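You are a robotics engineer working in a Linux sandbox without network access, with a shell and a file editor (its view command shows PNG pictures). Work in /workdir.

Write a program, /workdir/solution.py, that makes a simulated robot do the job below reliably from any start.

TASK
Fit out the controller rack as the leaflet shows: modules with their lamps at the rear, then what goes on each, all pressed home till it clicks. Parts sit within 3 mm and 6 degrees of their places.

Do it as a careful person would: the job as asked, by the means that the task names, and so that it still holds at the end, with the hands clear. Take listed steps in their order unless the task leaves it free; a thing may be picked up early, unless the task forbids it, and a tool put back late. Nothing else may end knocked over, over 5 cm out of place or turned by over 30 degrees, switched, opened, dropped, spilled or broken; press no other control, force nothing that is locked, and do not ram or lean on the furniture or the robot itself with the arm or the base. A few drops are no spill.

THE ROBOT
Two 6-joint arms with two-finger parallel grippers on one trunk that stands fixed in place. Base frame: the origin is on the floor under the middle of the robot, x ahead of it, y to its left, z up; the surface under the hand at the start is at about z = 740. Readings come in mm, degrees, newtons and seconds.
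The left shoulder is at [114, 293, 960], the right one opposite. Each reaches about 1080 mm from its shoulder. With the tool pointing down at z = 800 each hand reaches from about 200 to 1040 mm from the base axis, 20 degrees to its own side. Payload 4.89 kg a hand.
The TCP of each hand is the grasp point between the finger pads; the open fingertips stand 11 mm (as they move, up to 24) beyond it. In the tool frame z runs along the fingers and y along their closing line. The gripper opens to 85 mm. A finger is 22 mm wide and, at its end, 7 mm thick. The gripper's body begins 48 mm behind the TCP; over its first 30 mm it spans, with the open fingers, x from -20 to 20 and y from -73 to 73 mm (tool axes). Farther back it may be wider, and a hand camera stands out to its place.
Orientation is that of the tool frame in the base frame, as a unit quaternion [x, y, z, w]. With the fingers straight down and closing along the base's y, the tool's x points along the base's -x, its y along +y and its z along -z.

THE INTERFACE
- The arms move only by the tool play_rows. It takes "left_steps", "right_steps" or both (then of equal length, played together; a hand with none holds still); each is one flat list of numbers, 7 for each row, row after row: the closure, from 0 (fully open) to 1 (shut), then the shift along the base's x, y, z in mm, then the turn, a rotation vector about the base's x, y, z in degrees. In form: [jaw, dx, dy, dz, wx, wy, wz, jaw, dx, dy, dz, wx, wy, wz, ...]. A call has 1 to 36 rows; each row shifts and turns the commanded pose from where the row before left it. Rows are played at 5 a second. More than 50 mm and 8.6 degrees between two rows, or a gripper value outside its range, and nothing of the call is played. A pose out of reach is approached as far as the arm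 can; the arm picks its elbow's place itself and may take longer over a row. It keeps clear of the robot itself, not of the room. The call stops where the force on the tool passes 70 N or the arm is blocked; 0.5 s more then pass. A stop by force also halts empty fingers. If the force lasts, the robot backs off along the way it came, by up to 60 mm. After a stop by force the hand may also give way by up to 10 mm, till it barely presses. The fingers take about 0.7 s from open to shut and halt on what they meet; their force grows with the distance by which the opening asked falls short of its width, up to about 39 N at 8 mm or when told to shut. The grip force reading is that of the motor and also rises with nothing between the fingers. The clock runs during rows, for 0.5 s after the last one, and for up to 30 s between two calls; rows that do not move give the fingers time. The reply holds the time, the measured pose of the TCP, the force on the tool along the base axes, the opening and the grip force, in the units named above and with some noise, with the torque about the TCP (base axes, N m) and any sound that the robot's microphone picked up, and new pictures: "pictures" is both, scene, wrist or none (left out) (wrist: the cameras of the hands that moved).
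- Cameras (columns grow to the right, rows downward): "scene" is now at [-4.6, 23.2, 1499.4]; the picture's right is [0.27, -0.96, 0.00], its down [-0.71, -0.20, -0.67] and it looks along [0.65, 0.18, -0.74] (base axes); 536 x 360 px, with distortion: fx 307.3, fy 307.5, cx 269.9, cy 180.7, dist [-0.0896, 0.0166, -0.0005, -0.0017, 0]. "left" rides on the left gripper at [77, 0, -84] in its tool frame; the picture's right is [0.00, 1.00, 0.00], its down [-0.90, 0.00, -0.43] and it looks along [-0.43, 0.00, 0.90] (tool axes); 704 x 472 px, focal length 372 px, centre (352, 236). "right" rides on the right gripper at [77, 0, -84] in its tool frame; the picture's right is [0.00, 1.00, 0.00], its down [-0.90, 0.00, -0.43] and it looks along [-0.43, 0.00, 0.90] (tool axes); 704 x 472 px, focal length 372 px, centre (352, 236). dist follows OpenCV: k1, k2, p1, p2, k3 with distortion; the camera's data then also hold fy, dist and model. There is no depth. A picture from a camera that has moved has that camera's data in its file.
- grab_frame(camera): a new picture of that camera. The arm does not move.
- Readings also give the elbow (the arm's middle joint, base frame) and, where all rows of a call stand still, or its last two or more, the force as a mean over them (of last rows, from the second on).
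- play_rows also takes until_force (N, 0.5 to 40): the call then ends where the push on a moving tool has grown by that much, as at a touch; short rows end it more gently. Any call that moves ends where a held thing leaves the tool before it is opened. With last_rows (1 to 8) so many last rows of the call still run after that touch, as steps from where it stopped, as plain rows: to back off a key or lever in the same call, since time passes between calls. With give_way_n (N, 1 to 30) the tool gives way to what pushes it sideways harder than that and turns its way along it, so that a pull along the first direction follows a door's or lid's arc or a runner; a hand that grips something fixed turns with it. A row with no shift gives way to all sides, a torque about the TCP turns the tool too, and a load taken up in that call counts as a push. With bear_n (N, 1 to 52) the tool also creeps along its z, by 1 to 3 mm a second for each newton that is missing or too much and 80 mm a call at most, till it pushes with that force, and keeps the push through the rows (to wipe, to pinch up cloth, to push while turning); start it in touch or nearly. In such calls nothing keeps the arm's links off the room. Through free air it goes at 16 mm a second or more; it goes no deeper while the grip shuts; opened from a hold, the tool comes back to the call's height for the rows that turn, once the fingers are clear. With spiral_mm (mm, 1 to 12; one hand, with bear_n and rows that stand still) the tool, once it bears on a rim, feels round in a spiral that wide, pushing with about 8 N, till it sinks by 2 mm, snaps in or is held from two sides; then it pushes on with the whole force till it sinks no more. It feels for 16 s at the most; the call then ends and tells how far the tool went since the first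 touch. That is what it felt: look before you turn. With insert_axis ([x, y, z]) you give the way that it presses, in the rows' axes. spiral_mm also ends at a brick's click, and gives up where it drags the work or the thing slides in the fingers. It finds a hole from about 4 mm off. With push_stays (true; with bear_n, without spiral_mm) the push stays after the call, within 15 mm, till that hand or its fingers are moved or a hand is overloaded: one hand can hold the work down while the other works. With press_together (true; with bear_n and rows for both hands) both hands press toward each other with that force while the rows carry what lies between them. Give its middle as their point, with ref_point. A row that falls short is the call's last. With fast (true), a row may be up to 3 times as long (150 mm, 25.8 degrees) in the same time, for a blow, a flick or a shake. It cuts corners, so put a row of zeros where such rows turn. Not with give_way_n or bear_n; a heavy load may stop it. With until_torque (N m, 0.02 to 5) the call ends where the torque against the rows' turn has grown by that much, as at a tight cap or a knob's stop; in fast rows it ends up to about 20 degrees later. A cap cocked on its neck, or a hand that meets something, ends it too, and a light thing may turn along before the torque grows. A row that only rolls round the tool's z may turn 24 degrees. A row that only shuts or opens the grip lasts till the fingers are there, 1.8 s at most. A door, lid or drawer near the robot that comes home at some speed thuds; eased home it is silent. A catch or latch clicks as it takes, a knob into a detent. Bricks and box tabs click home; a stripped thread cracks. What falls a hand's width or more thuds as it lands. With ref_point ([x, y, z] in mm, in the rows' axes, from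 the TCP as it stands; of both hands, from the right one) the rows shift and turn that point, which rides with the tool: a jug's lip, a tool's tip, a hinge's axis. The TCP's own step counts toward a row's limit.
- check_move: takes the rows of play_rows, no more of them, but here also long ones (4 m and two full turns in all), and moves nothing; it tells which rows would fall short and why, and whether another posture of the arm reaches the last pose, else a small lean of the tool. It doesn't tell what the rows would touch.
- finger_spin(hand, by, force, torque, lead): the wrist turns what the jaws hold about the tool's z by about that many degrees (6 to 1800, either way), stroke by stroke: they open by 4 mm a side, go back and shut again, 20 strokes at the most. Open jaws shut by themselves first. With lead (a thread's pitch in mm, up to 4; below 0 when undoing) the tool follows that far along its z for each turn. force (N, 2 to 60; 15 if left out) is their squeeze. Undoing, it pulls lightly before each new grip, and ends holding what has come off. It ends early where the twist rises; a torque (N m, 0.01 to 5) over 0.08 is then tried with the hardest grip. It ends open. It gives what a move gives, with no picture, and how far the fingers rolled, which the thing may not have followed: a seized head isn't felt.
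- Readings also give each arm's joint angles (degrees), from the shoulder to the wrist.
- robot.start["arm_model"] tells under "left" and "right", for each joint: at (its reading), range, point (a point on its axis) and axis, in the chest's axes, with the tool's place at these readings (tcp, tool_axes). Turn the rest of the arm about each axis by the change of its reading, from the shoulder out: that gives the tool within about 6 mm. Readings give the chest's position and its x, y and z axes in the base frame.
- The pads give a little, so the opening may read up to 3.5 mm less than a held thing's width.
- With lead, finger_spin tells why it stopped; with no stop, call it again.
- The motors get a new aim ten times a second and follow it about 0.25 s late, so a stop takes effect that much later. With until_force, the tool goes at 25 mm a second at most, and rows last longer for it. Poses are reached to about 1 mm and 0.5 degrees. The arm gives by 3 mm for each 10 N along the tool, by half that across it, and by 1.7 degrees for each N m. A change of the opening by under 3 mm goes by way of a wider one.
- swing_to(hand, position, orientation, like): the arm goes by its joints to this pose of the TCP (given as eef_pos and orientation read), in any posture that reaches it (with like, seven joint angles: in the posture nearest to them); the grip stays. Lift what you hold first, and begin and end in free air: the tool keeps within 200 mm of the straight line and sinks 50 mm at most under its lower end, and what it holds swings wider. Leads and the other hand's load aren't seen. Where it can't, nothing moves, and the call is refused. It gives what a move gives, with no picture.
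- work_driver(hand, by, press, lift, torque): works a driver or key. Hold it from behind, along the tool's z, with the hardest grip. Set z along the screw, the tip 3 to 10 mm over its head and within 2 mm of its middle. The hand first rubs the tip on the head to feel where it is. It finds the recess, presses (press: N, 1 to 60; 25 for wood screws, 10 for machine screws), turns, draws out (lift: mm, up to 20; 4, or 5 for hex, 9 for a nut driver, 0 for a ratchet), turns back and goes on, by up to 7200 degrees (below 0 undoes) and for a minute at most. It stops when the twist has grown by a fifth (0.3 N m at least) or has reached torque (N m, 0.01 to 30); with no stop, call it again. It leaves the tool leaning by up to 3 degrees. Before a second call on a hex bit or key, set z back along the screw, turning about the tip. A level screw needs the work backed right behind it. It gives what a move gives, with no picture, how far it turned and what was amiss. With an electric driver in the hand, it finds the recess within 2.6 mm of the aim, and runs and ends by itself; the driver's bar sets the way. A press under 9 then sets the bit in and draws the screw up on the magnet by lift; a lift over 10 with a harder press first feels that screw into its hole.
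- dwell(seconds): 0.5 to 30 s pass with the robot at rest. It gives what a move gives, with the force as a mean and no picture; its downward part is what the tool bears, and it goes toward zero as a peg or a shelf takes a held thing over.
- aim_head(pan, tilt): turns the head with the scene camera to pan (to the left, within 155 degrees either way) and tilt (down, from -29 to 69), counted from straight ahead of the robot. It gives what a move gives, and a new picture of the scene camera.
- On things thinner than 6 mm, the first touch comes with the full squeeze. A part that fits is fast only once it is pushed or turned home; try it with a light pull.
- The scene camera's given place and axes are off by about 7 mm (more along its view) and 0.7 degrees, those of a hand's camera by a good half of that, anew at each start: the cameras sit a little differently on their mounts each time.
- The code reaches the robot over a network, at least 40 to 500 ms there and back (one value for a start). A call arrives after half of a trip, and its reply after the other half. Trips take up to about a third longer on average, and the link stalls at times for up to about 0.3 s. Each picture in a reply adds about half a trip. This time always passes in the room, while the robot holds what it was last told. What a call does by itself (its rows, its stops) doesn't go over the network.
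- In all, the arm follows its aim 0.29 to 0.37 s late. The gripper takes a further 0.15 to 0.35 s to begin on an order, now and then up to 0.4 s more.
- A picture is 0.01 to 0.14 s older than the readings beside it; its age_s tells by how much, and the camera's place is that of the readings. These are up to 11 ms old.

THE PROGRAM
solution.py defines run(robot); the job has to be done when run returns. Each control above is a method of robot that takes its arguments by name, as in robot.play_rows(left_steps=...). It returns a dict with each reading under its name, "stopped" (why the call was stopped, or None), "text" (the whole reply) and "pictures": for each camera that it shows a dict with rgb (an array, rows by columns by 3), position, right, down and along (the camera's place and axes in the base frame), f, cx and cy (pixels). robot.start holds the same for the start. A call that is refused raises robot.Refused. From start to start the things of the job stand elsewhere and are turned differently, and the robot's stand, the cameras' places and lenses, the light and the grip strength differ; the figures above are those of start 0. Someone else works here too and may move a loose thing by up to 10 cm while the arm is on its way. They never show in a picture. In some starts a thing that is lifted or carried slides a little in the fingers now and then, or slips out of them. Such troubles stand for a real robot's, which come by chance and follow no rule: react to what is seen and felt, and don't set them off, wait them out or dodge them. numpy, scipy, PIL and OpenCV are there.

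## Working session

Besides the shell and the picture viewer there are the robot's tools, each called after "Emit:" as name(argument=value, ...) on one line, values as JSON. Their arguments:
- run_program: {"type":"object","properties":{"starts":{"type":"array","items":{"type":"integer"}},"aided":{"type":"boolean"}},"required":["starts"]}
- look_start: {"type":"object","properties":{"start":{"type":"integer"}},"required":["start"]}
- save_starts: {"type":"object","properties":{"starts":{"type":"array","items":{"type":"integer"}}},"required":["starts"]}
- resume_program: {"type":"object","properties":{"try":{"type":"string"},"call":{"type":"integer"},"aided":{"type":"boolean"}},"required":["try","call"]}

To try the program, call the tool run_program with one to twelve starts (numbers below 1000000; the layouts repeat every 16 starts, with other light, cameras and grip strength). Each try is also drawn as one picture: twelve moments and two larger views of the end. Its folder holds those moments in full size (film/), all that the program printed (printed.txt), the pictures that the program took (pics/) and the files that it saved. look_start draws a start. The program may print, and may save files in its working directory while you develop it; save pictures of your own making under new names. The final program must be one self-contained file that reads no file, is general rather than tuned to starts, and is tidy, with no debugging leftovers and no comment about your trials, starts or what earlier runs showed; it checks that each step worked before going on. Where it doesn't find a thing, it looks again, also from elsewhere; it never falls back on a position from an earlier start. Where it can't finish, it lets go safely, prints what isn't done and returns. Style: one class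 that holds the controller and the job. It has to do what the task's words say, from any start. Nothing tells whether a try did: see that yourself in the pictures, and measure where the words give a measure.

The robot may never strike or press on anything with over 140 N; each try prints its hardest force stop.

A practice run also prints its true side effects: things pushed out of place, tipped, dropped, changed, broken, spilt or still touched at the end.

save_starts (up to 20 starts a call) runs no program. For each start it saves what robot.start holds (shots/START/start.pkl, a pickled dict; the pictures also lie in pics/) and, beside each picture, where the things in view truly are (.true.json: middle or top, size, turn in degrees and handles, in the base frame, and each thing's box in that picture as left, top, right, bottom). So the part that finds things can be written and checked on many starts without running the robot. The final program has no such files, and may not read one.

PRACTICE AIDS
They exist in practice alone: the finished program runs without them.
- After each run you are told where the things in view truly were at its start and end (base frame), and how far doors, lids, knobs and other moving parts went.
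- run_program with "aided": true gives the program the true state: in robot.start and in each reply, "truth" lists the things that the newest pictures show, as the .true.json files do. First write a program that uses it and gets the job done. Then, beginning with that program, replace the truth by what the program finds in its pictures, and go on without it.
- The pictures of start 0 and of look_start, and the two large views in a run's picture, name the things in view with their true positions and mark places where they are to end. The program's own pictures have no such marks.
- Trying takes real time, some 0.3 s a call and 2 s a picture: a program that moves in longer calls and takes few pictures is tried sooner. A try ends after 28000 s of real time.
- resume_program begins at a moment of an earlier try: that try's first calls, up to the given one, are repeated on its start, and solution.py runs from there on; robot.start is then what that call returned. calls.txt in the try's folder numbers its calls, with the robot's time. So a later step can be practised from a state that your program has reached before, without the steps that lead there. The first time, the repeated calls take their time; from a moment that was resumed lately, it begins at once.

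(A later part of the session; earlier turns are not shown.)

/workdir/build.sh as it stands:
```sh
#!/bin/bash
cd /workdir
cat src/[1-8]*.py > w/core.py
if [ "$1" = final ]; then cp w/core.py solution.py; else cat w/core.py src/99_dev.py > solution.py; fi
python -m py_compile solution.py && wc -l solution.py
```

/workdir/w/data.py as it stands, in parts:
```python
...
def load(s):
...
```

Emit:
run_program(starts=[16,17,18,19,23,25,28,29,30], aided=true)

```text
start 16: the program ran to its end; ended at 893 s after 457 calls; force stops 0; side effects: none; picture: runs/014_start16/film.png
truly, at the start (base frame, mm): power module middle [619.0, 304.0, 782.0], turned -132.0 degrees; processor module middle [645.0, 124.0, 782.0], turned 144.0 degrees; input module middle [633.0, 188.0, 782.0], turned -90.0 degrees; output module middle [535.0, 369.0, 782.0], turned -21.0 degrees; analogue module middle [598.0, 36.0, 782.0], turned 108.0 degrees; counter module middle [778.0, 242.0, 774.0], turned 47.0 degrees; power connector middle [505.0, 131.0, 759.0], turned -47.0 degrees; memory cartridge middle [688.0, 1.0, 751.0], turned 148.0 degrees; terminal block middle [682.0, 416.0, 746.0], turned 88.0 degrees; terminal block middle [572.0, 199.0, 759.0], turned -54.0 degrees; terminal block middle [715.0, 206.0, 751.0], turned -42.0 degrees; terminal block middle [425.0, 389.0, 751.0], turned 104.0 degrees; controller rack middle [595.0, -135.0, 756.0], turned -90.0 degrees; controller leaflet middle [843.0, -40.0, 873.0], turned -91.0 degrees; module board middle [585.0, 210.0, 744.0], turned -90.0 degrees; hose plug middle [698.0, 442.0, 746.0], turned 90.0 degrees
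truly, at the end (base frame, mm): power module middle [595.0, -48.0, 798.0], turned -90.0 degrees; processor module middle [595.0, -103.0, 798.0], turned -89.0 degrees; input module middle [595.0, -147.0, 798.0], turned -90.0 degrees; output module middle [595.0, -175.0, 798.0], turned -90.0 degrees; analogue module middle [595.0, -204.0, 798.0], turned -90.0 degrees; counter module middle [595.0, -233.0, 798.0], turned -90.0 degrees; power connector middle [590.0, -48.0, 837.0], turned -90.0 degrees; memory cartridge middle [590.0, -103.0, 837.0], turned -90.0 degrees; terminal block middle [590.0, -147.0, 837.0], turned 91.0 degrees; terminal block middle [590.0, -233.0, 837.0], turned 90.0 degrees; terminal block middle [590.0, -204.0, 837.0], turned 90.0 degrees; terminal block middle [590.0, -175.0, 837.0], turned 90.0 degrees
cpu 129 pics 114 rss 297

start 17: the program ran to its end; ended at 925 s after 483 calls; force stops 0; side effects: none; picture: runs/014_start17/film.png
truly, at the start (base frame, mm): power module middle [783.0, 353.0, 782.0], turned -90.0 degrees; processor module middle [800.0, 145.0, 782.0], turned 40.0 degrees; input module middle [771.0, 247.0, 782.0], turned 149.0 degrees; output module middle [783.0, 416.0, 782.0], turned -90.0 degrees; analogue module middle [771.0, 54.0, 768.0], turned 84.0 degrees; counter module middle [559.0, 259.0, 774.0], turned -50.0 degrees; power connector middle [702.0, 466.0, 751.0], turned 90.0 degrees; memory cartridge middle [659.0, 358.0, 759.0], turned -122.0 degrees; terminal block middle [730.0, 406.0, 759.0], turned 25.0 degrees; terminal block middle [588.0, 148.0, 751.0], turned -179.0 degrees; terminal block middle [652.0, 499.0, 751.0], turned 168.0 degrees; terminal block middle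 [626.0, 72.0, 746.0], turned -34.0 degrees; controller rack middle [745.0, -85.0, 756.0], turned -90.0 degrees; module board middle [735.0, 260.0, 744.0], turned -90.0 degrees; hose plug middle [848.0, 492.0, 746.0], turned 90.0 degrees; hose plug middle [848.0, 528.0, 746.0], turned -90.0 degrees
truly, at the end (base frame, mm): power module middle [745.0, 2.0, 798.0], turned -90.0 degrees; processor module middle [745.0, -53.0, 798.0], turned -90.0 degrees; input module middle [745.0, -97.0, 798.0], turned -90.0 degrees; output module middle [745.0, -125.0, 798.0], turned -90.0 degrees; analogue module middle [745.0, -154.0, 798.0], turned -90.0 degrees; counter module middle [745.0, -183.0, 798.0], turned -90.0 degrees; power connector middle [740.0, 2.0, 837.0], turned 90.0 degrees; memory cartridge middle [740.0, -53.0, 837.0], turned -90.0 degrees; terminal block middle [740.0, -155.0, 837.0], turned -90.0 degrees; terminal block middle [740.0, -183.0, 837.0], turned 90.0 degrees; terminal block middle [740.0, -125.0, 837.0], turned 90.0 degrees; terminal block middle [740.0, -97.0, 837.0], turned 90.0 degrees
cpu 153 pics 129 rss 297

start 18: the program ran to its end; ended at 1390 s after 682 calls; force stops 0; side effects: none; picture: runs/014_start18/film.png
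truly, at the start (base frame, mm): power module middle [866.0, 359.0, 774.0], turned 146.0 degrees; processor module middle [733.0, 121.0, 782.0], turned -90.0 degrees; input module middle [774.0, 195.0, 782.0], turned -105.0 degrees; output module middle [660.0, 447.0, 751.0], turned 96.0 degrees; analogue module middle [733.0, 54.0, 782.0], turned -90.0 degrees; counter module middle [916.0, 271.0, 774.0], turned 107.0 degrees; power connector middle [656.0, 513.0, 751.0], turned -127.0 degrees; terminal block middle [556.0, -7.0, 751.0], turned -100.0 degrees; terminal block middle [521.0, 287.0, 751.0], turned -40.0 degrees; terminal block middle [577.0, 162.0, 751.0], turned 24.0 degrees; terminal block middle [622.0, 186.0, 759.0], turned 85.0 degrees; controller rack middle [695.0, -135.0, 756.0], turned -90.0 degrees; module board middle [685.0, 210.0, 744.0], turned -90.0 degrees; controller leaflet middle [944.0, -13.0, 873.0], turned -91.0 degrees
truly, at the end (base frame, mm): power module middle [695.0, -48.0, 798.0], turned -90.0 degrees; processor module middle [695.0, -103.0, 798.0], turned -90.0 degrees; input module middle [695.0, -147.0, 798.0], turned -90.0 degrees; output module middle [695.0, -176.0, 799.0], turned -90.0 degrees; analogue module middle [695.0, -204.0, 798.0], turned -90.0 degrees; counter module middle [695.0, -233.0, 798.0], turned -90.0 degrees; power connector middle [690.0, -48.0, 837.0], turned 90.0 degrees; memory cartridge middle [690.0, -103.0, 837.0], turned -90.0 degrees; terminal block middle [690.0, -233.0, 837.0], turned -90.0 degrees; terminal block middle [690.0, -147.0, 837.0], turned -90.0 degrees; terminal block middle [690.0, -204.0, 837.0], turned -90.0 degrees; terminal block middle [690.0, -176.0, 839.0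], turned 90.0 degrees
cpu 234 pics 184 rss 297

start 19: the program ran to its end; ended at 1004 s after 445 calls; force stops 0; side effects: none; picture: runs/014_start19/film.png
truly, at the start (base frame, mm): power module middle [651.0, 414.0, 782.0], turned -89.0 degrees; processor module middle [674.0, 132.0, 782.0], turned 94.0 degrees; input module middle [661.0, 243.0, 782.0], turned 75.0 degrees; output module middle [555.0, 500.0, 774.0], turned -101.0 degrees; analogue module middle [589.0, 110.0, 782.0], turned -19.0 degrees; counter module middle [633.0, 290.0, 782.0], turned -90.0 degrees; power connector middle [498.0, 181.0, 759.0], turned -168.0 degrees; memory cartridge middle [565.0, 336.0, 759.0], turned 1.0 degrees; terminal block middle [468.0, 251.0, 751.0], turned 9.0 degrees; terminal block middle [696.0, 204.0, 746.0], turned -88.0 degrees; terminal block middle [483.0, 112.0, 756.0], turned -101.0 degrees; terminal block middle [544.0, 402.0, 759.0], turned 2.0 degrees; controller rack middle [595.0, -85.0, 756.0], turned -90.0 degrees; controller leaflet middle [834.0, 24.0, 873.0], turned -91.0 degrees; hose plug middle [698.0, 528.0, 746.0], turned -90.0 degrees; hose plug middle [698.0, 492.0, 746.0], turned 90.0 degrees
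truly, at the end (base frame, mm): power module middle [595.0, 2.0, 798.0], turned -90.0 degrees; processor module middle [595.0, -53.0, 798.0], turned -90.0 degrees; input module middle [595.0, -97.0, 798.0], turned -90.0 degrees; output module middle [595.0, -125.0, 798.0], turned -90.0 degrees; analogue module middle [595.0, -154.0, 798.0], turned -90.0 degrees; counter module middle [595.0, -183.0, 798.0], turned -90.0 degrees; power connector middle [590.0, 2.0, 837.0], turned -90.0 degrees; memory cartridge middle [590.0, -53.0, 837.0], turned -90.0 degrees; terminal block middle [590.0, -183.0, 837.0], turned 90.0 degrees; terminal block middle [590.0, -97.0, 837.0], turned -90.0 degrees; terminal block middle [590.0, -154.0, 837.0], turned 90.0 degrees; terminal block middle [590.0, -125.0, 837.0], turned 90.0 degrees
cpu 149 pics 122 rss 297

start 23: the program ran to its end; ended at 1184 s after 519 calls; force stops 0; side effects: none; picture: runs/014_start23/film.png
truly, at the start (base frame, mm): power module middle [842.0, 270.0, 774.0], turned -179.0 degrees; processor module middle [589.0, 117.0, 782.0], turned 12.0 degrees; input module middle [760.0, 160.0, 751.0], turned 150.0 degrees; output module middle [690.0, 325.0, 782.0], turned 71.0 degrees; analogue module middle [683.0, 54.0, 782.0], turned -90.0 degrees; counter module middle [683.0, 240.0, 782.0], turned -90.0 degrees; power connector middle [536.0, -59.0, 751.0], turned 84.0 degrees; memory cartridge middle [740.0, 357.0, 745.0], turned -122.0 degrees; terminal block middle [674.0, 153.0, 759.0], turned -139.0 degrees; terminal block middle [444.0, 57.0, 751.0], turned -54.0 degrees; terminal block middle [516.0, 281.0, 751.0], turned -137.0 degrees; terminal block middle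 [546.0, 180.0, 759.0], turned -134.0 degrees; controller rack middle [645.0, -135.0, 756.0], turned -90.0 degrees; controller leaflet middle [880.0, -12.0, 873.0], turned -95.0 degrees; module board middle [635.0, 210.0, 744.0], turned -90.0 degrees; hose plug middle [748.0, -472.0, 746.0], turned -90.0 degrees
truly, at the end (base frame, mm): power module middle [645.0, -48.0, 798.0], turned -90.0 degrees; processor module middle [645.0, -103.0, 798.0], turned -90.0 degrees; input module middle [645.0, -147.0, 798.0], turned -90.0 degrees; output module middle [645.0, -176.0, 798.0], turned -90.0 degrees; analogue module middle [645.0, -205.0, 798.0], turned -90.0 degrees; counter module middle [645.0, -233.0, 798.0], turned -90.0 degrees; power connector middle [640.0, -48.0, 837.0], turned 90.0 degrees; memory cartridge middle [640.0, -103.0, 837.0], turned 90.0 degrees; terminal block middle [639.0, -146.0, 837.0], turned 90.0 degrees; terminal block middle [640.0, -234.0, 837.0], turned 91.0 degrees; terminal block middle [640.0, -176.0, 837.0], turned 90.0 degrees; terminal block middle [640.0, -205.0, 837.0], turned -91.0 degrees
cpu 152 pics 128 rss 297

start 25: the program ran to its end; ended at 910 s after 466 calls; force stops 0; side effects: none; picture: runs/014_start25/film.png
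truly, at the start (base frame, mm): power module middle [783.0, 303.0, 782.0], turned -90.0 degrees; processor module middle [812.0, 74.0, 782.0], turned -94.0 degrees; input module middle [736.0, 138.0, 782.0], turned -20.0 degrees; output module middle [648.0, 329.0, 782.0], turned -167.0 degrees; analogue module middle [741.0, 58.0, 782.0], turned -35.0 degrees; counter module middle [940.0, 236.0, 774.0], turned 13.0 degrees; power connector middle [651.0, 67.0, 759.0], turned -179.0 degrees; memory cartridge middle [607.0, 49.0, 751.0], turned -101.0 degrees; terminal block middle [687.0, 201.0, 759.0], turned -70.0 degrees; terminal block middle [592.0, 247.0, 751.0], turned -47.0 degrees; terminal block middle [597.0, 93.0, 751.0], turned 73.0 degrees; terminal block middle [892.0, 345.0, 751.0], turned 165.0 degrees; controller rack middle [745.0, -135.0, 756.0], turned -90.0 degrees; module board middle [735.0, 210.0, 744.0], turned -90.0 degrees
truly, at the end (base frame, mm): power module middle [745.0, -48.0, 798.0], turned -90.0 degrees; processor module middle [745.0, -102.0, 799.0], turned -90.0 degrees; input module middle [745.0, -147.0, 798.0], turned -90.0 degrees; output module middle [745.0, -176.0, 798.0], turned -90.0 degrees; analogue module middle [745.0, -204.0, 798.0], turned -90.0 degrees; counter module middle [745.0, -233.0, 798.0], turned -90.0 degrees; power connector middle [740.0, -49.0, 837.0], turned -91.0 degrees; memory cartridge middle [740.0, -101.0, 838.0], turned -90.0 degrees; terminal block middle [740.0, -204.0, 837.0], turned -90.0 degrees; terminal block middle [740.0, -176.0, 837.0], turned -90.0 degrees; terminal block middle [739.0, -234.0, 837.0], turned -90.0 degrees; terminal block middle [740.0, -147.0, 837.0],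 turned 90.0 degrees
cpu 140 pics 118 rss 298

start 28: the program ran to its end; ended at 896 s after 395 calls; force stops 0; side effects: none; picture: runs/014_start28/film.png
truly, at the start (base frame, mm): power module middle [761.0, 316.0, 774.0], turned 51.0 degrees; processor module middle [683.0, 121.0, 782.0], turned -90.0 degrees; input module middle [683.0, 188.0, 782.0], turned -90.0 degrees; output module middle [648.0, 376.0, 782.0], turned -123.0 degrees; analogue module middle [666.0, 43.0, 782.0], turned -5.0 degrees; counter module middle [633.0, 273.0, 782.0], turned 90.0 degrees; power connector middle [548.0, 136.0, 759.0], turned 29.0 degrees; memory cartridge middle [585.0, 220.0, 759.0], turned -55.0 degrees; terminal block middle [753.0, 137.0, 751.0], turned -79.0 degrees; terminal block middle [534.0, 446.0, 751.0], turned 104.0 degrees; terminal block middle [469.0, 227.0, 751.0], turned -89.0 degrees; terminal block middle [538.0, 12.0, 751.0], turned -132.0 degrees; controller rack middle [645.0, -135.0, 756.0], turned -90.0 degrees; hose plug middle [748.0, 442.0, 746.0], turned 90.0 degrees; module board middle [635.0, 210.0, 744.0], turned -90.0 degrees; hose plug middle [748.0, 478.0, 746.0], turned -90.0 degrees
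truly, at the end (base frame, mm): power module middle [645.0, -48.0, 798.0], turned -90.0 degrees; processor module middle [645.0, -103.0, 798.0], turned -90.0 degrees; input module middle [645.0, -147.0, 798.0], turned -90.0 degrees; output module middle [645.0, -176.0, 798.0], turned -90.0 degrees; analogue module middle [645.0, -204.0, 798.0], turned -89.0 degrees; counter module middle [645.0, -233.0, 798.0], turned -90.0 degrees; power connector middle [639.0, -48.0, 837.0], turned -90.0 degrees; memory cartridge middle [640.0, -103.0, 837.0], turned 90.0 degrees; terminal block middle [640.0, -176.0, 837.0], turned -90.0 degrees; terminal block middle [640.0, -147.0, 837.0], turned -90.0 degrees; terminal block middle [640.0, -205.0, 837.0], turned 90.0 degrees; terminal block middle [640.0, -233.0, 837.0], turned -90.0 degrees
cpu 129 pics 107 rss 297

start 29: the program ran to its end; ended at 778 s after 436 calls; force stops 0; side effects: none; picture: runs/014_start29/film.png
truly, at the start (base frame, mm): power module middle [622.0, 417.0, 782.0], turned 88.0 degrees; processor module middle [633.0, 221.0, 782.0], turned -90.0 degrees; input module middle [633.0, 288.0, 782.0], turned -90.0 degrees; output module middle [552.0, 573.0, 774.0], turned 151.0 degrees; analogue module middle [666.0, 148.0, 782.0], turned -99.0 degrees; counter module middle [792.0, 312.0, 774.0], turned 91.0 degrees; power connector middle [768.0, 351.0, 751.0], turned -69.0 degrees; memory cartridge middle [483.0, 318.0, 751.0], turned -64.0 degrees; terminal block middle [497.0, 84.0, 751.0], turned -28.0 degrees; terminal block middle [433.0, 478.0, 751.0], turned 131.0 degrees; terminal block middle [430.0, 224.0, 751.0], turned -127.0 degrees; terminal block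 middle [612.0, 340.0, 759.0], turned -29.0 degrees; controller rack middle [595.0, -35.0, 756.0], turned -90.0 degrees; controller leaflet middle [837.0, 64.0, 873.0], turned -88.0 degrees; module board middle [585.0, 310.0, 744.0], turned -90.0 degrees
truly, at the end (base frame, mm): power module middle [595.0, 52.0, 798.0], turned -90.0 degrees; processor module middle [595.0, -3.0, 798.0], turned -90.0 degrees; input module middle [595.0, -47.0, 798.0], turned -90.0 degrees; output module middle [595.0, -75.0, 798.0], turned -90.0 degrees; analogue module middle [595.0, -105.0, 798.0], turned -90.0 degrees; counter module middle [595.0, -133.0, 798.0], turned -90.0 degrees; power connector middle [590.0, 52.0, 837.0], turned -90.0 degrees; memory cartridge middle [590.0, -3.0, 837.0], turned 90.0 degrees; terminal block middle [590.0, -132.0, 837.0], turned -90.0 degrees; terminal block middle [590.0, -75.0, 837.0], turned 90.0 degrees; terminal block middle [590.0, -105.0, 837.0], turned -89.0 degrees; terminal block middle [590.0, -46.0, 837.0], turned 90.0 degrees
cpu 124 pics 111 rss 297

start 30: the program ran to its end; ended at 892 s after 454 calls; force stops 0; side effects: none; picture: runs/014_start30/film.png
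truly, at the start (base frame, mm): power module middle [785.0, 297.0, 774.0], turned 80.0 degrees; processor module middle [683.0, 171.0, 782.0], turned -90.0 degrees; input module middle [616.0, 213.0, 782.0], turned 21.0 degrees; output module middle [668.0, 390.0, 782.0], turned -50.0 degrees; analogue module middle [683.0, 104.0, 782.0], turned -90.0 degrees; counter module middle [683.0, 290.0, 782.0], turned -90.0 degrees; power connector middle [756.0, 124.0, 751.0], turned -18.0 degrees; memory cartridge middle [808.0, 385.0, 751.0], turned -140.0 degrees; terminal block middle [754.0, 212.0, 751.0], turned -163.0 degrees; terminal block middle [624.0, 337.0, 759.0], turned 79.0 degrees; terminal block middle [538.0, 427.0, 757.0], turned 112.0 degrees; terminal block middle [624.0, 118.0, 759.0], turned -11.0 degrees; hose plug middle [748.0, 492.0, 746.0], turned 90.0 degrees; hose plug middle [748.0, 528.0, 746.0], turned -90.0 degrees; hose plug middle [748.0, 557.0, 746.0], turned 90.0 degrees; hose plug middle [748.0, 593.0, 746.0], turned -90.0 degrees
truly, at the end (base frame, mm): power module middle [645.0, 2.0, 798.0], turned -90.0 degrees; processor module middle [645.0, -53.0, 798.0], turned -90.0 degrees; input module middle [645.0, -97.0, 798.0], turned -90.0 degrees; output module middle [645.0, -126.0, 798.0], turned -90.0 degrees; analogue module middle [645.0, -154.0, 798.0], turned -90.0 degrees; counter module middle [645.0, -183.0, 798.0], turned -90.0 degrees; power connector middle [640.0, 2.0, 837.0], turned -89.0 degrees; memory cartridge middle [640.0, -53.0, 837.0], turned 90.0 degrees; terminal block middle [640.0, -155.0, 837.0], turned -90.0 degrees; terminal block middle [640.0, -126.0, 837.0], turned 91.0 degrees; terminal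 block middle [640.0, -97.0, 837.0], turned -89.0 degrees; terminal block middle [640.0, -183.0, 837.0], turned 90.0 degrees
cpu 186 pics 117 rss 297
```

```bash
cd /workdir; for s in 16 17 18 19 23 25 28 29 30; do echo "=== $s"; python w/tv.py 014_start$s | grep -v "plan .* HOME\|calib" | cut -c1-200; done
```

```text
=== 16
107.4 c45 p22 surveyed t 30 []
182.1 c73 p27 press False above -0
216.1 c95 p29 PRESS_ON power True
266 c122 p36 feel [0,0,0,0,0,0.5] F [-3.9,2.2,9.8] at [-0.3,-0.2,4.2]
521.9 c260 p68 plan TB left bench cost 10 w 34 askew 60 tilt 30/60 target [433,-38,751]
561.8 c279 p71 transfer TB True
598.8 c299 p76 feel [0,0,0,0,0,0.5] F [-0.2,0.7,-0.2] at [-0.6,-0.7,1.6]
653.6 c330 p84 feel [0,0,0,0,0,0.5] F [-3.6,1.5,3.6] at [1,-0.1,4]
655 c331 p84 feel [0,0,0,0,0,-1] F [-4.2,-0.4,3.2] at [1.2,0,4.2]
892.7 c457 p114 TRAVEL FAILED left [330,310,1130] [4.7,4.7,4.6,0.1,0,0.1]
=== 17
98.3 c45 p22 surveyed t 32 []
134.7 c49 p24 plan analogue left bench cost 4.6 w 56 askew 30 tilt 26/30 target [574,-29,771]
146.3 c53 p26 plan analogue left bench cost 4.6 w 56 askew 30 tilt 25/30 target [574,-29,771]
180.6 c70 p29 transfer analogue True
508.6 c259 p73 plan TB left bench cost 10 w 34 askew 30 tilt 60/30 target [582,11,751]
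544.2 c276 p76 transfer TB True
599.8 c309 p85 plan TB left bench cost 3.6 w 12 askew 15 tilt 15/15 target [582,11,751]
609.1 c312 p86 LOST TB [651,500,751]
609.1 c312 p86 confirm False TB none sup 0.96
609.1 c312 p86 pick False w 27.8 gf 0 False
609.1 c312 p86 transfer TB False
619.6 c320 p89 surveyed t 1 []
625.4 c324 p91 plan TB left bench cost 3.7 w 12 askew 15 tilt 15/15 target [582,11,751]
659.8 c343 p94 transfer TB True
=== 18
103.8 c45 p22 surveyed t 50 []
264.1 c119 p40 ! {} the held thing left the tool; the comman ['thud'] [721.4,-34.4,901.1] [0.6,2.2,-0.3] 0
264.1 c119 p40 TRAVEL FAILED left [695,-145,897] [-26.6,-110.7,-3.9,-0.2,-0.3,5.2]
264.1 c119 p40 LOST input [721,-34,901]
264.1 c119 p40 transfer input False
275.1 c126 p43 surveyed t 1 []
359.5 c168 p56 plan output left bench cost 5.7 w 56 askew 105 tilt 15/15 target [533,-110,751]
391.9 c185 p59 transfer output True
404.4 c192 p62 plan output left bench cost 8.8 w 56 askew 60 tilt 30/60 target [533,-110,771]
440.6 c211 p65 transfer output True
479 c233 p70 feel [0,0,0,0,0,0.5] F [-2.9,-3.2,14.5] at [0.3,-0.9,6.9]
480.2 c234 p70 feel [0,0,0,0,0,-1] F [0.3,-3.3,11.9] at [0.4,-1,6.7]
482.4 c236 p70 feel [0.6,0,0,0,0,0.5] F [-3.9,-0.8,16.9] at [0.6,-1.1,6.5]
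483.6 c237 p70 feel [-0.6,0.6,0,0,0,0.4] F [-1.2,-6,13] at [0.3,-1.1,4.6]
496.4 c245 p72 rack out[0.8,0.1,1.4]/0.6,0,1,1
552.9 c277 p79 rack out[1.1,-0.1,0.7]/0.6,0,1,1
565 c282 p81 plan counter left bench cost 3.3 w 56 askew 0 tilt 0/0 target [533,-110,771]
595.4 c298 p84 transfer counter True
660.3 c332 p91 rack out[1.1,-0.1,0.9]/0.6,0,1,1
709.6 c361 p98 rack out[1.2,0.1,1.0]/0.6,0,1,1
758.6 c387 p105 rack out[1.0,0.3,0.0]/0.6,0,1,1 ter[1.2,0.3,1.1]/0.6,0,2,1
814.8 c415 p112 rack out[1.0,0.0,0.0]/0.6,0,1,1 ter[1.3,0.0,1.3]/0.6,0,2,1
865.2 c442 p119 rack out[0.7,0.2,0.0]/0.6,0,1,1 ter[0.9,0.2,1.3]/0.6,0,2,1
898 c454 p125 plan cart left bench cost 3.7 w 10 askew 90 tilt 0/0 target [533,-46,751]
937.9 c473 p128 transfer cart True
973.7 c486 p132 ! {} the held thing left the tool; the comman ['thud'] [657.8,-90.4,883.6] [0.6,1,0] 0
973.7 c486 p132 TRAVEL FAILED left [690,-102,899] [31.8,-11.8,15.4,0.1,-0.4,57.8]
973.7 c486 p132 LOST cart [658,-90,884]
973.7 c486 p132 transfer cart False
986.7 c493 p135 surveyed t 1 []
1022.2 c508 p141 plan cart left bench cost 12.1 w 22 askew 45 tilt 45/45 target [533,-46,751]
1051.9 c520 p144 ! {'uf': 6} the force on the tool changed by as much [] [552.1,-36.1,775.4] [0,0.3,2.3] 0.1
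1051.9 c520 p144 line False [0.5,0,3.5,-0.2,-0.2,-0.1]
1051.9 c520 p144 LOST cart [552,-36,775]
1053.1 c521 p144 ! {} the held thing left the tool; the comman [] [551.6,-36,789.1] [-1,0.5,0.5] 0.1
1053.1 c521 p144 transfer cart False
1078.3 c530 p147 surveyed t 1 []
1084.9 c534 p149 plan cart left bench cost 2.4 w 22 askew 90 tilt 0/0 target [517,-70,745]
1122.7 c553 p152 transfer cart True
1138.8 c560 p155 plan cart left bench cost 11.5 w 22 askew 30 tilt 60/30 target [517,-70,751]
1166.5 c568 p157 ! {} the held thing left the tool; the comman [] [526.3,-53.8,809.6] [0.9,0,-0.8] 0
1166.5 c568 p157 TRAVEL FAILED left [526,-54,792] [-0.2,-0.4,-17.2,-3.9,-17.7,-27.2]
1166.5 c568 p157 LOST cart [526,-54,810]
1168 c569 p157 transfer cart False
1186.5 c577 p160 surveyed t 2 []
1196.6 c582 p162 plan cart right bench cost 11.8 w 22 askew 45 tilt 45/45 target [525,-38,751]
1235.9 c600 p165 transfer cart True
1289.1 c629 p172 rack out[1.0,0.4,0.0]/0.6,0,1,1 ter[1.2,0.5,0.8]/0.6,0,2,1
1297.5 c633 p174 plan conn left bench cost 7.2 w 24 askew 45 tilt 45/45 target [533,-46,751]
1335.9 c652 p177 transfer conn True
1383 c681 p184 rack out[0.8,0.2,0.0]/0.6,0,1,1 ter[1.0,0.3,1.6]/0.6,0,2,1
=== 19
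115.8 c45 p22 surveyed t 30 []
518.8 c230 p66 plan TB left bench cost 3.9 w 22 askew 90 tilt 0/0 target [432,10,745]
562.2 c246 p69 transfer TB True
577.4 c252 p71 plan TB right bench cost 10.7 w 34 askew 30 tilt 60/30 target [432,10,750]
623.2 c272 p74 transfer TB True
815.6 c359 p98 LOST TB [467,251,750]
815.6 c359 p98 confirm False TB none sup 0.90
815.6 c359 p98 pick False w 50.3 gf 0 False
815.6 c359 p98 transfer TB False
832.1 c367 p101 surveyed t 2 []
928.6 c411 p113 feel [0,0,0,0,0,0.5] F [-1.3,4.3,3.3] at [0.5,0.8,1.7]
=== 23
120.7 c45 p22 surveyed t 33 []
300.5 c115 p39 plan input left bench cost 4.1 w 56 askew 90 tilt 0/0 target [467,-143,751]
347.3 c135 p42 transfer input True
360.2 c140 p44 plan input right bench cost 9 w 56 askew 60 tilt 30/60 target [467,-143,771]
405.7 c160 p47 transfer input True
451.6 c178 p52 ! {'uf': 6} the force on the tool changed by as much [] [644.5,-150,837.7] [0.4,0.6,-0.1] 55.9
451.6 c178 p52 line False [-0.5,-0.5,3,-0.2,0,0]
860.9 c373 p95 feel [0,0,0,0,0,0.5] F [-3.2,1,5.8] at [0.8,-1.2,4]
862.4 c374 p95 feel [0,0,0,0,0,-1] F [-3.8,1,3] at [0.6,-0.7,1.4]
923.9 c401 p102 feel [0,0,0,0,0,0.5] F [-0.6,1.8,3.3] at [-0.2,0.1,3.7]
952 c415 p106 plan cart left bench cost 7.6 w 22 askew 90 tilt 0/0 target [467,-143,745]
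996.6 c435 p109 transfer cart True
1007.1 c441 p111 plan cart left bench cost 12.2 w 22 askew 45 tilt 45/45 target [467,-143,751]
1051.4 c460 p114 transfer cart True
=== 25
102.1 c45 p22 surveyed t 39 []
234.6 c104 p36 rack pro[-1.5,-0.2,0.5]/-0.8,0,1,1
292.6 c136 p43 rack pro[-1.1,-0.8,1.6]/-0.8,0,1,1
355.1 c170 p50 rack pro[-1.2,-0.1,0.4]/-0.8,0,1,1
419 c204 p57 rack pro[-1.5,-0.3,0.0]/-0.8,0,1,1
431.5 c209 p59 plan counter left bench cost 3.3 w 22 askew 0 tilt 0/0 target [584,-55,770]
466.3 c229 p62 transfer counter True
499.4 c244 p66 ! {} the held thing left the tool; the comman [] [584,-57.6,854.4] [1.8,-0.9,-0.1] 15.7
499.4 c244 p66 TRAVEL FAILED right [745,-234,895] [161.3,-176.1,40.5,0.1,0.1,-89.4]
499.4 c244 p66 LOST counter [584,-58,854]
500.7 c245 p66 transfer counter False
518.5 c252 p69 surveyed t 2 []
578.1 c286 p76 rack pro[-1.6,-0.4,0.3]/-0.8,0,1,1
629 c316 p83 rack pro[-1.1,-0.4,1.3]/-0.8,0,1,1
681.3 c345 p90 rack pro[-1.1,-0.5,1.0]/-0.8,0,1,1
735.3 c375 p97 rack pro[-1.5,0.1,0.2]/-0.8,0,1,1
795.5 c405 p104 rack pro[-1.3,-0.4,0.2]/-0.8,0,1,1
848.6 c434 p111 rack pro[-1.3,-0.1,0.0]/-0.8,0,1,1 mem[-1.6,-0.1,1.2]/-1.8,0,1,1
887.1 c454 p116 feel [0,0,0,0,0,0.5] F [0.6,1.1,4.7] at [-0.1,-0.5,4.7]
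888.6 c455 p116 feel [0,0,0,0,0,-1] F [2,1.3,-0.8] at [0.1,-0.2,1.9]
902 c465 p118 rack pro[-1.4,-0.3,0.0]/-0.8,0,1,1 mem[-1.7,-0.3,1.4]/-1.8,0,1,1
=== 28
117.3 c45 p22 surveyed t 32 []
695.6 c302 p84 feel [0,0,0,0,0,0.5] F [-0.2,3.1,-2.4] at [0.4,-0.5,0.8]
=== 29
98.7 c45 p22 surveyed t 30 []
297.5 c148 p45 plan output left bench cost 3.7 w 22 askew 15 tilt 15/15 target [426,-3,770]
329.8 c167 p48 transfer output True
616.9 c340 p88 feel [0,0,0,0,0,0.5] F [0.3,0.8,-0.2] at [-0.4,-1.2,2.3]
=== 30
108.8 c45 p22 surveyed t 90 []
276.6 c119 p40 ! {} the held thing left the tool; the comman ['thud'] [620.5,167.8,902.6] [0.9,-0.1,0.1] 0.2
276.6 c119 p40 TRAVEL FAILED left [644,-98,896] [23.8,-266,-6.8,-0.2,0.2,-146.1]
276.6 c119 p40 LOST input [620,168,903]
276.6 c119 p40 transfer input False
293.4 c126 p43 surveyed t 2 []
443.3 c204 p62 ! {'uf': 6} the force on the tool changed by as much [] [646.6,-159.2,819.6] [-0.5,0.2,1.1] 56.1
443.3 c204 p62 line False [0.8,-0.9,1,-0.1,0,-0.2]
472.3 c225 p65 TRAVEL FAILED left [614,265,882] [2.7,4,6.6,0,-0.2,0.1]
567.3 c275 p78 feel [0,0,0,0,0,0.5] F [-1.1,0.3,2.1] at [0.6,-1.1,3.5]
577 c284 p78 press False above -3.1
590.4 c292 p80 rack ter[-1.4,-0.3,0.4]/-1.6,0,0,1
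611.2 c307 p80 PRESS_ON TB True
657.9 c332 p87 feel [0,0,0,0,0,0.5] F [-3,1.6,4.4] at [0.5,0.2,0.7]
873.1 c444 p115 feel [0,0,0,0,0,0.5] F [1.4,-3.3,3] at [0.1,1,4.1]
```

```bash
cd /workdir; python w/tv.py 014_start17 595 630 full | cut -c1-200; python w/tv.py 014_start19 800 845 full | cut -c1-200;  python w/tv.py 014_start16 165 220 full | cut -c1-120; python w/tv.py 014_start30 555 620 full | cut -c1-120;  python w/tv.py 014_start23 445 475 full | cut -c1-160
```

```text
599.8 c309 p85 fit TB [651,500,751] yaw -12 tilt 0 | err [-0.7,0.8,-0.3] dyaw -0.4 tt 0 q 0.96 ev 1.89
599.8 c309 p85 plan t 5 TB left bench cost 3.6 w 12 open 28 rel 22 askew 15 tilt 15/15 at [0,1,-2] target [582,11,751]
609.1 c312 p86 LOST TB [651,500,751]
609.1 c312 p86 confirm False TB none sup 0.96
609.1 c312 p86 pick False w 27.8 gf 0 False
609.1 c312 p86 transfer TB False
619.6 c320 p89 fit TB [700,538,751] yaw -13 tilt 0 | err [-0.6,0.5,-0.3] dyaw -0.6 tt 0 q 0.97 ev 0.85
619.6 c320 p89 surveyed t 1 []
625.4 c324 p91 fit TB [700,538,751] yaw 167 tilt 0 | err [-0.8,0.6,-0.3] dyaw -0.8 tt 0 q 0.93 ev 1.31
625.4 c324 p91 plan t 5.4 TB left bench cost 3.7 w 12 open 28 rel 22 askew 15 tilt 15/15 at [0,2,-1] target [582,11,751]
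805.6 c356 p97 fit TB [467,251,750] yaw -170 tilt 0 | err [-1.2,-0.3,-0.6] dyaw 0.9 tt 0 q 0.90 ev 2.13
805.6 c356 p97 plan t 3.1 TB left HOME cost 4.1 w 34 open 50 rel 44 askew 0 tilt 0/0 at [0,0,-2] target [589,-183,836]
815.6 c359 p98 LOST TB [467,251,750]
815.6 c359 p98 confirm False TB none sup 0.90
815.6 c359 p98 pick False w 50.3 gf 0 False
815.6 c359 p98 transfer TB False
832.1 c367 p101 fit TB [473,344,750] yaw 9 tilt 0 | err [-1.4,-0.6,-0.6] dyaw -0.7 tt 0 q 0.92 ev 0.94
832.1 c367 p101 surveyed t 2 []
840.5 c371 p103 fit TB [472,344,750] yaw -170 tilt 0 | err [-1.6,-0.6,-0.6] dyaw 0.3 tt 0 q 0.96 ev 1.22
840.5 c371 p103 plan t 2 TB left HOME cost 4.1 w 34 open 50 rel 44 askew 0 tilt 0/0 at [0,0,-2] target [589,-183,836]
171.4 c64 p27 line True [-0.2,-1.4,0,0,-0.1,0]
173.1 c65 p27 shift [0,0,-8] F [-2.4,6.6,6.5] at [0,-0.4,5.7]
174.2 c66 p27 shift [-0.4,0.8,-2.2] F [-2.2,5,9] at [0,-0.2,5.2]
175.3 c67 p27 shift [-0.4,0.8,-2.2] F [-0.9,2.1,12.1] at [0,-0.2,3.9]
176.5 c68 p27 shift [0,0.4,-2.2] F [-3.3,3.7,16] at [0.1,-0.3,3.5]
177.6 c69 p27 shift [-0.5,0.6,-2.2] F [-3.3,0.6,12.8] at [0.2,-0.2,2.7]
178.7 c70 p27 shift [-0.5,0,-2.2] F [-0.6,-1.1,15.9] at [0,0,0.3]
179.9 c71 p27 shift [0,0,-2.2] F [2,1.2,20.3] at [-0.1,-0.1,0.3]
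181 c72 p27 shift [0,0,-2.2] F [0.4,0.9,25.3] at [-0.1,-0.1,0]
182.1 c73 p27 shift [0,0,-2.2] F [-1.3,2.6,29.3] at [-0.1,-0.2,0]
182.1 c73 p27 press False above -0
183.3 c74 p27 shift [0,0,15] F [5.3,-1.1,-1.7] at [-0.1,-0.2,0]
187.2 c76 p27 transfer power True SEATED
194 c81 p29 rack
206.9 c87 p29 line True [0.2,-0.2,-0.1,-0.1,-0.1,-0.2]
208 c88 p29 shift [0,0,-2.5] F [0,-0.5,-0.2] at [590.4,-47.5,856.8]
209.2 c89 p29 shift [0,0,-2.5] F [-1.9,2.2,4.1] at [590.5,-47.6,855.6]
210.3 c90 p29 shift [0,0.4,-2.5] F [-1.7,1,8.3] at [590.5,-47.6,855.6]
211.5 c91 p29 shift [0,0,-2.5] F [0.5,1.2,15] at [590.3,-47.6,855.5]
212.6 c92 p29 shift [0,0,-2.5] F [-2.1,4.5,18.2] at [590.4,-47.6,855.5]
213.7 c93 p29 shift [-0.4,0.8,-2.5] F [-2.2,2.5,24.2] at [590.3,-47.6,855.5]
214.8 c94 p29 shift [0,0,12.2] F [1.1,-0.7,2.3] at [589.8,-47.4,855.8]
216.1 c95 p29 PRESS_ON power True
560.1 c271 p78 grip True t 0.6 match 0.81 [0.8,2.5,0] TB [639,-97,872] yaw -90 tilt 0 | err [-0.4,-0.6,-1.1] dyaw 0.3 tt
564.4 c273 p78 line True [0.3,-0.2,0,-0.1,-0.1,-0.1]
566.1 c274 p78 shift [0,0,-7] F [-1.6,0.6,4] at [1.4,-0.7,5]
567.3 c275 p78 feel [0,0,0,0,0,0.5] F [-1.1,0.3,2.1] at [0.6,-1.1,3.5]
568.4 c276 p78 shift [0,0,-2.2] F [-0.7,-0.2,2.5] at [0.3,0.2,2.7]
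569.5 c277 p78 shift [0,0,-2.2] F [-1.6,0,4.9] at [0.5,0.8,1.2]
570.5 c278 p78 shift [0,0,-2.2] F [-1.9,1.9,6.4] at [0.4,0.5,0]
571.5 c279 p78 shift [0,0,-2.2] F [-2.1,0.5,11.9] at [0.4,0.6,-0.2]
572.6 c280 p78 shift [-0.4,0,-2.2] F [-2.1,2.9,15.6] at [0.4,0.4,-0.3]
573.9 c281 p78 shift [-0.4,0.5,-2.2] F [-1.5,2.1,19.8] at [0.3,0.9,-0.5]
574.9 c282 p78 shift [0,0.4,-2.2] F [-1.1,2.5,23.8] at [0.6,0.6,-0.9]
576 c283 p78 shift [0,0.4,-2.2] F [-3.9,0.9,26.4] at [0.8,0.7,-1.3]
577 c284 p78 shift [-0.6,0,-2.2] F [-0.3,-2.9,28.1] at [0.7,0.3,-3.1]
577 c284 p78 press False above -3.1
578.1 c285 p78 ! {} ['snap'] [639.9,-91.3,859.5] [-0.7,-0.1,2.9] 33.9
578.1 c285 p78 shift [0,0,14.4] F [-0.7,-0.1,2.9] at [0.5,0.6,-2.9]
581.4 c287 p78 transfer TB True SEATED
590.4 c292 p80 rack ter[-1.4,-0.3,0.4]/-1.6,0,0,1
601.5 c298 p80 line True [0,-0.1,0.2,0.2,0,0]
602.5 c299 p80 shift [0,0,-2.5] F [0.5,-0.1,-0.6] at [639.2,-95.6,872.3]
603.6 c300 p80 shift [0,0,-2.5] F [-0.1,0.5,3.1] at [639.3,-95.8,872.1]
604.6 c301 p80 shift [0,0,-2.5] F [-2.9,0.1,9.2] at [639.3,-96.2,872]
605.7 c302 p80 shift [-0.5,0,-2.5] F [-1.9,-0.4,12.2] at [639.3,-96.3,872]
606.7 c303 p80 shift [0,0,-2.5] F [-3.1,-0.1,18.1] at [639.2,-96.7,871.8]
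607.8 c304 p80 shift [-0.5,0,-2.5] F [-1.8,-0.9,21.9] at [639.2,-96.6,871.8]
608.9 c305 p80 shift [0,0,-2.5] F [-5.2,-1.9,25.7] at [639.3,-96.5,871.7]
609.9 c306 p80 shift [0,0,13] F [-2,-1.8,4.6] at [639.5,-96.4,871.9]
611.2 c307 p80 PRESS_ON TB True
617.9 c312 p82 rack
445.1 c176 p52 grip True t 0.4 match 0.83 [0,3.9,0.7] input [646,-143,870] yaw -90 tilt 1 | err [-0.2,1.5,-0.9] dyaw -0.3 tt 1
451.6 c178 p52 ! {'uf': 6} the force on the tool changed by as much [] [644.5,-150,837.7] [0.4,0.6,-0.1] 55.9
451.6 c178 p52 line False [-0.5,-0.5,3,-0.2,0,0]
453 c179 p52 shift [0,0,0] F [0.4,0.6,-1.4] at [-0.5,-0.8,13.1]
454.5 c181 p53 grip True t 0.6 match 0.84 [0.2,10.6,1.6] input [645,-148,810] yaw -90 tilt 1 | err [-0.1,0.7,-0.3] dyaw 0.2 tt 1
463 c186 p53 line True [0.2,1.1,0.1,0,0,0.1]
464.9 c187 p53 shift [0,0,-8.1] F [-1.6,2.8,6.2] at [-0.5,0.4,5.3]
466.3 c188 p53 shift [0,0.5,-2.2] F [-2.4,2.5,9] at [-0.5,0.6,4.8]
467.6 c189 p53 shift [-0.4,0.4,-2.2] F [-1.7,0,12.4] at [-0.6,0.8,3.9]
469 c190 p53 shift [0,0,-2.2] F [-2.7,2.1,14.1] at [-0.5,0.7,3.4]
470.3 c191 p53 shift [-0.4,0.4,-2.2] F [0.4,0.8,16.3] at [-0.5,0.6,2.9]
471.7 c192 p53 ! {} ['snap'] [644.7,-149.2,831.1] [0.1,-0.2,14.9] 55.9
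471.7 c192 p53 shift [0,0,-2.2] F [0.1,-0.2,14.9] at [-0.3,0.8,-0.3]
471.7 c192 p53 press True above -0.3
473.1 c193 p53 shift [0,0,7.1] F [4.3,-2,1.7] at [-0.3,0.8,-0.3]
```

```bash
cd /workdir; cat > solution.py <<'EOF'
def run(robot):
    r = robot.play_rows(left_steps=[1,0,0,0,0,0,0]*3)
    z0 = r['left_eef_pos'][2]; print(r['left_mean force'], z0)
    for i in range(16):
        r = robot.play_rows(left_steps=[1,0,0,1.5,0,0,0]+[1,0,0,0,0,0,0]*3)
        print(i, r['left_mean force'], round(r['left_eef_pos'][2]-z0,1), [l for l in r['text'].splitlines() if l.startswith('heard')])
EOF
python w/tv.py 014_start16 255 275 full | cut -c1-120;  python w/tv.py 014_start16 590 605 full | cut -c1-120; python - <<'EOF'
import pickle
D=pickle.load(open('/workdir/runs/014_start16/log.pkl','rb'))
for i in range(56,80):
    n,k,r=D['log'][i]; print(i+1,n,r.get('clock'),r.get('left_force'),r.get('left_mean force'))
EOF
```

```text
260.7 c118 p36 line True [1.1,-0.5,-0.5,0.2,0,-0.1]
262.4 c119 p36 shift [0,0,-7.5] F [-2.6,4.6,8.8] at [0.9,-1.5,6.3]
263.5 c120 p36 shift [-0.4,0.8,-2.2] F [-3,3.3,10.1] at [0.9,-1.5,6.3]
264.7 c121 p36 shift [-0.5,0.5,-2.2] F [-1.7,3.9,15.1] at [0.8,-1.4,6.2]
266 c122 p36 feel [0,0,0,0,0,0.5] F [-3.9,2.2,9.8] at [-0.3,-0.2,4.2]
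267.1 c123 p36 shift [-0.6,0.4,-2.2] F [-2.7,0.7,13.4] at [-0.3,-0.1,4]
268.2 c124 p36 shift [-0.4,0,-2.2] F [-1.7,4.2,17.8] at [-0.2,-0.5,3.3]
269.4 c125 p36 ! {} ['snap'] [595.2,-103.8,814.7] [-2.5,0.9,15.2] 55.8
269.4 c125 p36 shift [0,0.7,-2.2] F [-2.5,0.9,15.2] at [0,-0.4,-0.2]
269.4 c125 p36 press True above -0.2
270.5 c126 p36 shift [0,0,7.3] F [-0.6,-2.8,2.7] at [0,-0.4,-0.2]
274.8 c128 p36 transfer processor True SEATED
591.5 c295 p76 grip True t 0.3 match 0.85 [0,0.1,0.1] TB [589,-145,874] yaw -90 tilt 0 | err [0.5,0.9,0.5] dyaw 0.1 tt 0
595.8 c297 p76 line True [-0.2,-0.1,-0.2,0.1,0.1,0]
597.5 c298 p76 shift [0,0,-6.8] F [1.3,-0.5,4.8] at [-0.7,-0.8,4.3]
598.8 c299 p76 feel [0,0,0,0,0,0.5] F [-0.2,0.7,-0.2] at [-0.6,-0.7,1.6]
600 c300 p76 ! {} ['snap'] [589.9,-147.3,862.7] [-2,1.5,4] 12
600 c300 p76 shift [0,0,-2.2] F [-2,1.5,4] at [-0.1,-0.8,1.3]
600 c300 p76 press True above 1.3
601.1 c301 p76 shift [0,0,1.1] F [0.6,-0.7,-2.1] at [-0.1,-0.4,0.7]
604.5 c303 p76 transfer TB True SEATED
57 play_rows 157.7 [-1.6, -0.2, -1.9] None
58 play_rows 161.8 [-0.1, 0.0, -2.0] None
59 grab_frame None None None
60 play_rows 164.1 [0.2, -0.5, -2.1] None
61 play_rows 168.0 [-0.2, -0.1, -2.3] None
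62 play_rows 169.1 [-0.1, -1.4, -1.6] None
63 play_rows 170.3 [-0.6, -0.1, -1.7] None
64 play_rows 171.4 [-0.3, 0.1, -1.4] None
65 play_rows 173.1 [-2.4, 6.6, 6.5] None
66 play_rows 174.2 [-2.2, 5.0, 9.0] None
67 play_rows 175.3 [-0.9, 2.1, 12.1] None
68 play_rows 176.5 [-3.3, 3.7, 16.0] None
69 play_rows 177.6 [-3.3, 0.6, 12.8] None
70 play_rows 178.7 [-0.6, -1.1, 15.9] None
71 play_rows 179.9 [2.0, 1.2, 20.3] None
72 play_rows 181.0 [0.4, 0.9, 25.3] None
73 play_rows 182.1 [-1.3, 2.6, 29.3] None
74 play_rows 183.3 [5.3, -1.1, -1.7] None
75 play_rows 185.7 [0.1, 0.9, -0.2] [-0.11, 0.15, -0.45]
76 play_rows 187.2 [-1.1, 0.3, 0.2] None
77 play_rows 189.4 [0.4, 0.5, 0.5] [-0.16, -0.15, 0.1]
78 play_rows 191.6 [-0.3, -0.5, -0.4] None
79 grab_frame None None None
80 play_rows 194.0 [-0.3, -0.1, -1.2] None
```

Emit:
resume_program(try="014_start16", call=74)

```text
start 16: the program ran to its end; ended at 211 s after 17 calls; force stops 0; side effects: pc power is still touched; picture: runs/015_start16/film.png
truly, at the start (base frame, mm): power module middle [619.0, 304.0, 782.0], turned -132.0 degrees; processor module middle [645.0, 124.0, 782.0], turned 144.0 degrees; input module middle [633.0, 188.0, 782.0], turned -90.0 degrees; output module middle [535.0, 369.0, 782.0], turned -21.0 degrees; analogue module middle [598.0, 36.0, 782.0], turned 108.0 degrees; counter module middle [778.0, 242.0, 774.0], turned 47.0 degrees; power connector middle [505.0, 131.0, 759.0], turned -47.0 degrees; memory cartridge middle [688.0, 1.0, 751.0], turned 148.0 degrees; terminal block middle [682.0, 416.0, 746.0], turned 88.0 degrees; terminal block middle [572.0, 199.0, 759.0], turned -54.0 degrees; terminal block middle [715.0, 206.0, 751.0], turned -42.0 degrees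; terminal block middle [425.0, 389.0, 751.0], turned 104.0 degrees; controller rack middle [595.0, -135.0, 756.0], turned -90.0 degrees; controller leaflet middle [843.0, -40.0, 873.0], turned -91.0 degrees; module board middle [585.0, 210.0, 744.0], turned -90.0 degrees; hose plug middle [698.0, 442.0, 746.0], turned 90.0 degrees
truly, at the end (base frame, mm): power module middle [593.0, -48.0, 822.0], turned -90.0 degrees; processor module middle [645.0, 124.0, 782.0], turned 144.0 degrees; input module middle [633.0, 188.0, 782.0], turned -90.0 degrees; output module middle [535.0, 369.0, 782.0], turned -21.0 degrees; analogue module middle [598.0, 36.0, 782.0], turned 108.0 degrees; counter module middle [778.0, 242.0, 774.0], turned 47.0 degrees; power connector middle [505.0, 131.0, 759.0], turned -47.0 degrees; memory cartridge middle [688.0, 1.0, 751.0], turned 148.0 degrees; terminal block middle [682.0, 416.0, 746.0], turned 88.0 degrees; terminal block middle [572.0, 199.0, 759.0], turned -54.0 degrees; terminal block middle [715.0, 206.0, 751.0], turned -42.0 degrees; terminal block middle [425.0, 389.0, 751.0], turned 104.0 degrees; controller rack middle [593.0, -134.0, 756.0], turned -89.0 degrees; controller leaflet middle [843.0, -40.0, 873.0], turned -91.0 degrees; module board middle [585.0, 210.0, 744.0], turned -90.0 degrees; hose plug middle [922.0, -293.0, 746.0], turned 0.0 degrees
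[6.49, -3.3, -2.88] 811.0
0 [5.83, -1.06, -4.56] 0.0 []
1 [5.45, -1.41, -7.86] 0.1 []
2 [4.49, -2.56, -10.2] 0.3 []
3 [2.56, -2.07, -13.11] 0.8 []
4 [2.08, -2.13, -13.09] 0.8 []
5 [0.48, -2.36, -15.62] 3.6 []
6 [-0.97, -2.38, -15.64] 5.8 []
7 [-0.15, -0.37, -4.07] 12.3 ['heard: pop']
8 [0.06, -0.01, -1.88] 13.5 []
9 [-0.07, 0.28, -1.66] 15.0 []
10 [0.25, 0.09, -1.81] 16.4 []
11 [0.02, -0.08, -1.87] 17.7 []
12 [-0.1, 0.03, -1.9] 18.9 []
13 [0.08, 0.05, -1.72] 21.0 []
14 [0.13, -0.29, -2.01] 22.3 []
15 [0.01, -0.17, -1.92] 23.9 []
```

```bash
cd /workdir; ./build.sh; python - <<'EOF'
import pickle,glob,numpy as np
for f in sorted(glob.glob('/workdir/runs/01[2-4]*/log.pkl')):
    D=pickle.load(open(f,'rb')); first={}; out=[]
    for i,(n,k,r) in enumerate(D['log']):
        for t in r.get('truth',[]) if r['pictures'] else []:
            if t['name'] in('controller rack','module board','controller leaflet'):
                s=(*t['centre'],t['yaw'])
                if t['name'] in first and first[t['name']]!=s: out.append((i+1,t['name'][-5:],np.subtract(s,first[t['name']]).tolist()))
                first[t['name']]=s
    if out: print(f[14:-8],out[:6])
EOF
grep -c "confirm False" runs/01[2-4]*/trace.txt | tr '\n' ' '; grep "press False" runs/01[2-4]*/trace.txt | cut -c1-100
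```

```text
1711 solution.py
012_start9 [(230, ' rack', [-3.0, 7.0, 0.0, -1.0])]
runs/012_start0/trace.txt:0 runs/012_start1/trace.txt:0 runs/012_start12/trace.txt:0 runs/012_start2/trace.txt:0 runs/012_start3/trace.txt:0 runs/012_start4/trace.txt:0 runs/012_start7/trace.txt:0 runs/012_start9/trace.txt:0 runs/013_start10/trace.txt:0 runs/013_start11/trace.txt:0 runs/013_start15/trace.txt:0 runs/013_start4/trace.txt:0 runs/013_start5/trace.txt:0 runs/013_start6/trace.txt:0 runs/013_start7/trace.txt:0 runs/013_start8/trace.txt:0 runs/013_start9/trace.txt:0 runs/014_start16/trace.txt:0 runs/014_start17/trace.txt:1 runs/014_start18/trace.txt:0 runs/014_start19/trace.txt:1 runs/014_start23/trace.txt:0 runs/014_start25/trace.txt:0 runs/014_start28/trace.txt:0 runs/014_start29/trace.txt:0 runs/014_start30/trace.txt:0 runs/012_start12/trace.txt: 495.4 c287 p73   press False above 0.4
runs/012_start2/trace.txt:1338.6 c660 p179   press False above -5.2
runs/012_start2/trace.txt:1436.4 c720 p188   press False above -3.0
runs/012_start3/trace.txt: 742.8 c398 p92   press False above -2.1
runs/012_start3/trace.txt: 865.6 c480 p103   press False above -0.2
runs/012_start3/trace.txt:1090.1 c633 p121   press False above -0.1
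runs/012_start4/trace.txt:1329.7 c764 p149   press False above 0.1
runs/012_start4/trace.txt:1530.6 c884 p173   press False above 0.3
runs/014_start16/trace.txt: 182.1 c73 p27   press False above -0.0
runs/014_start30/trace.txt: 577.0 c284 p78   press False above -3.1
```

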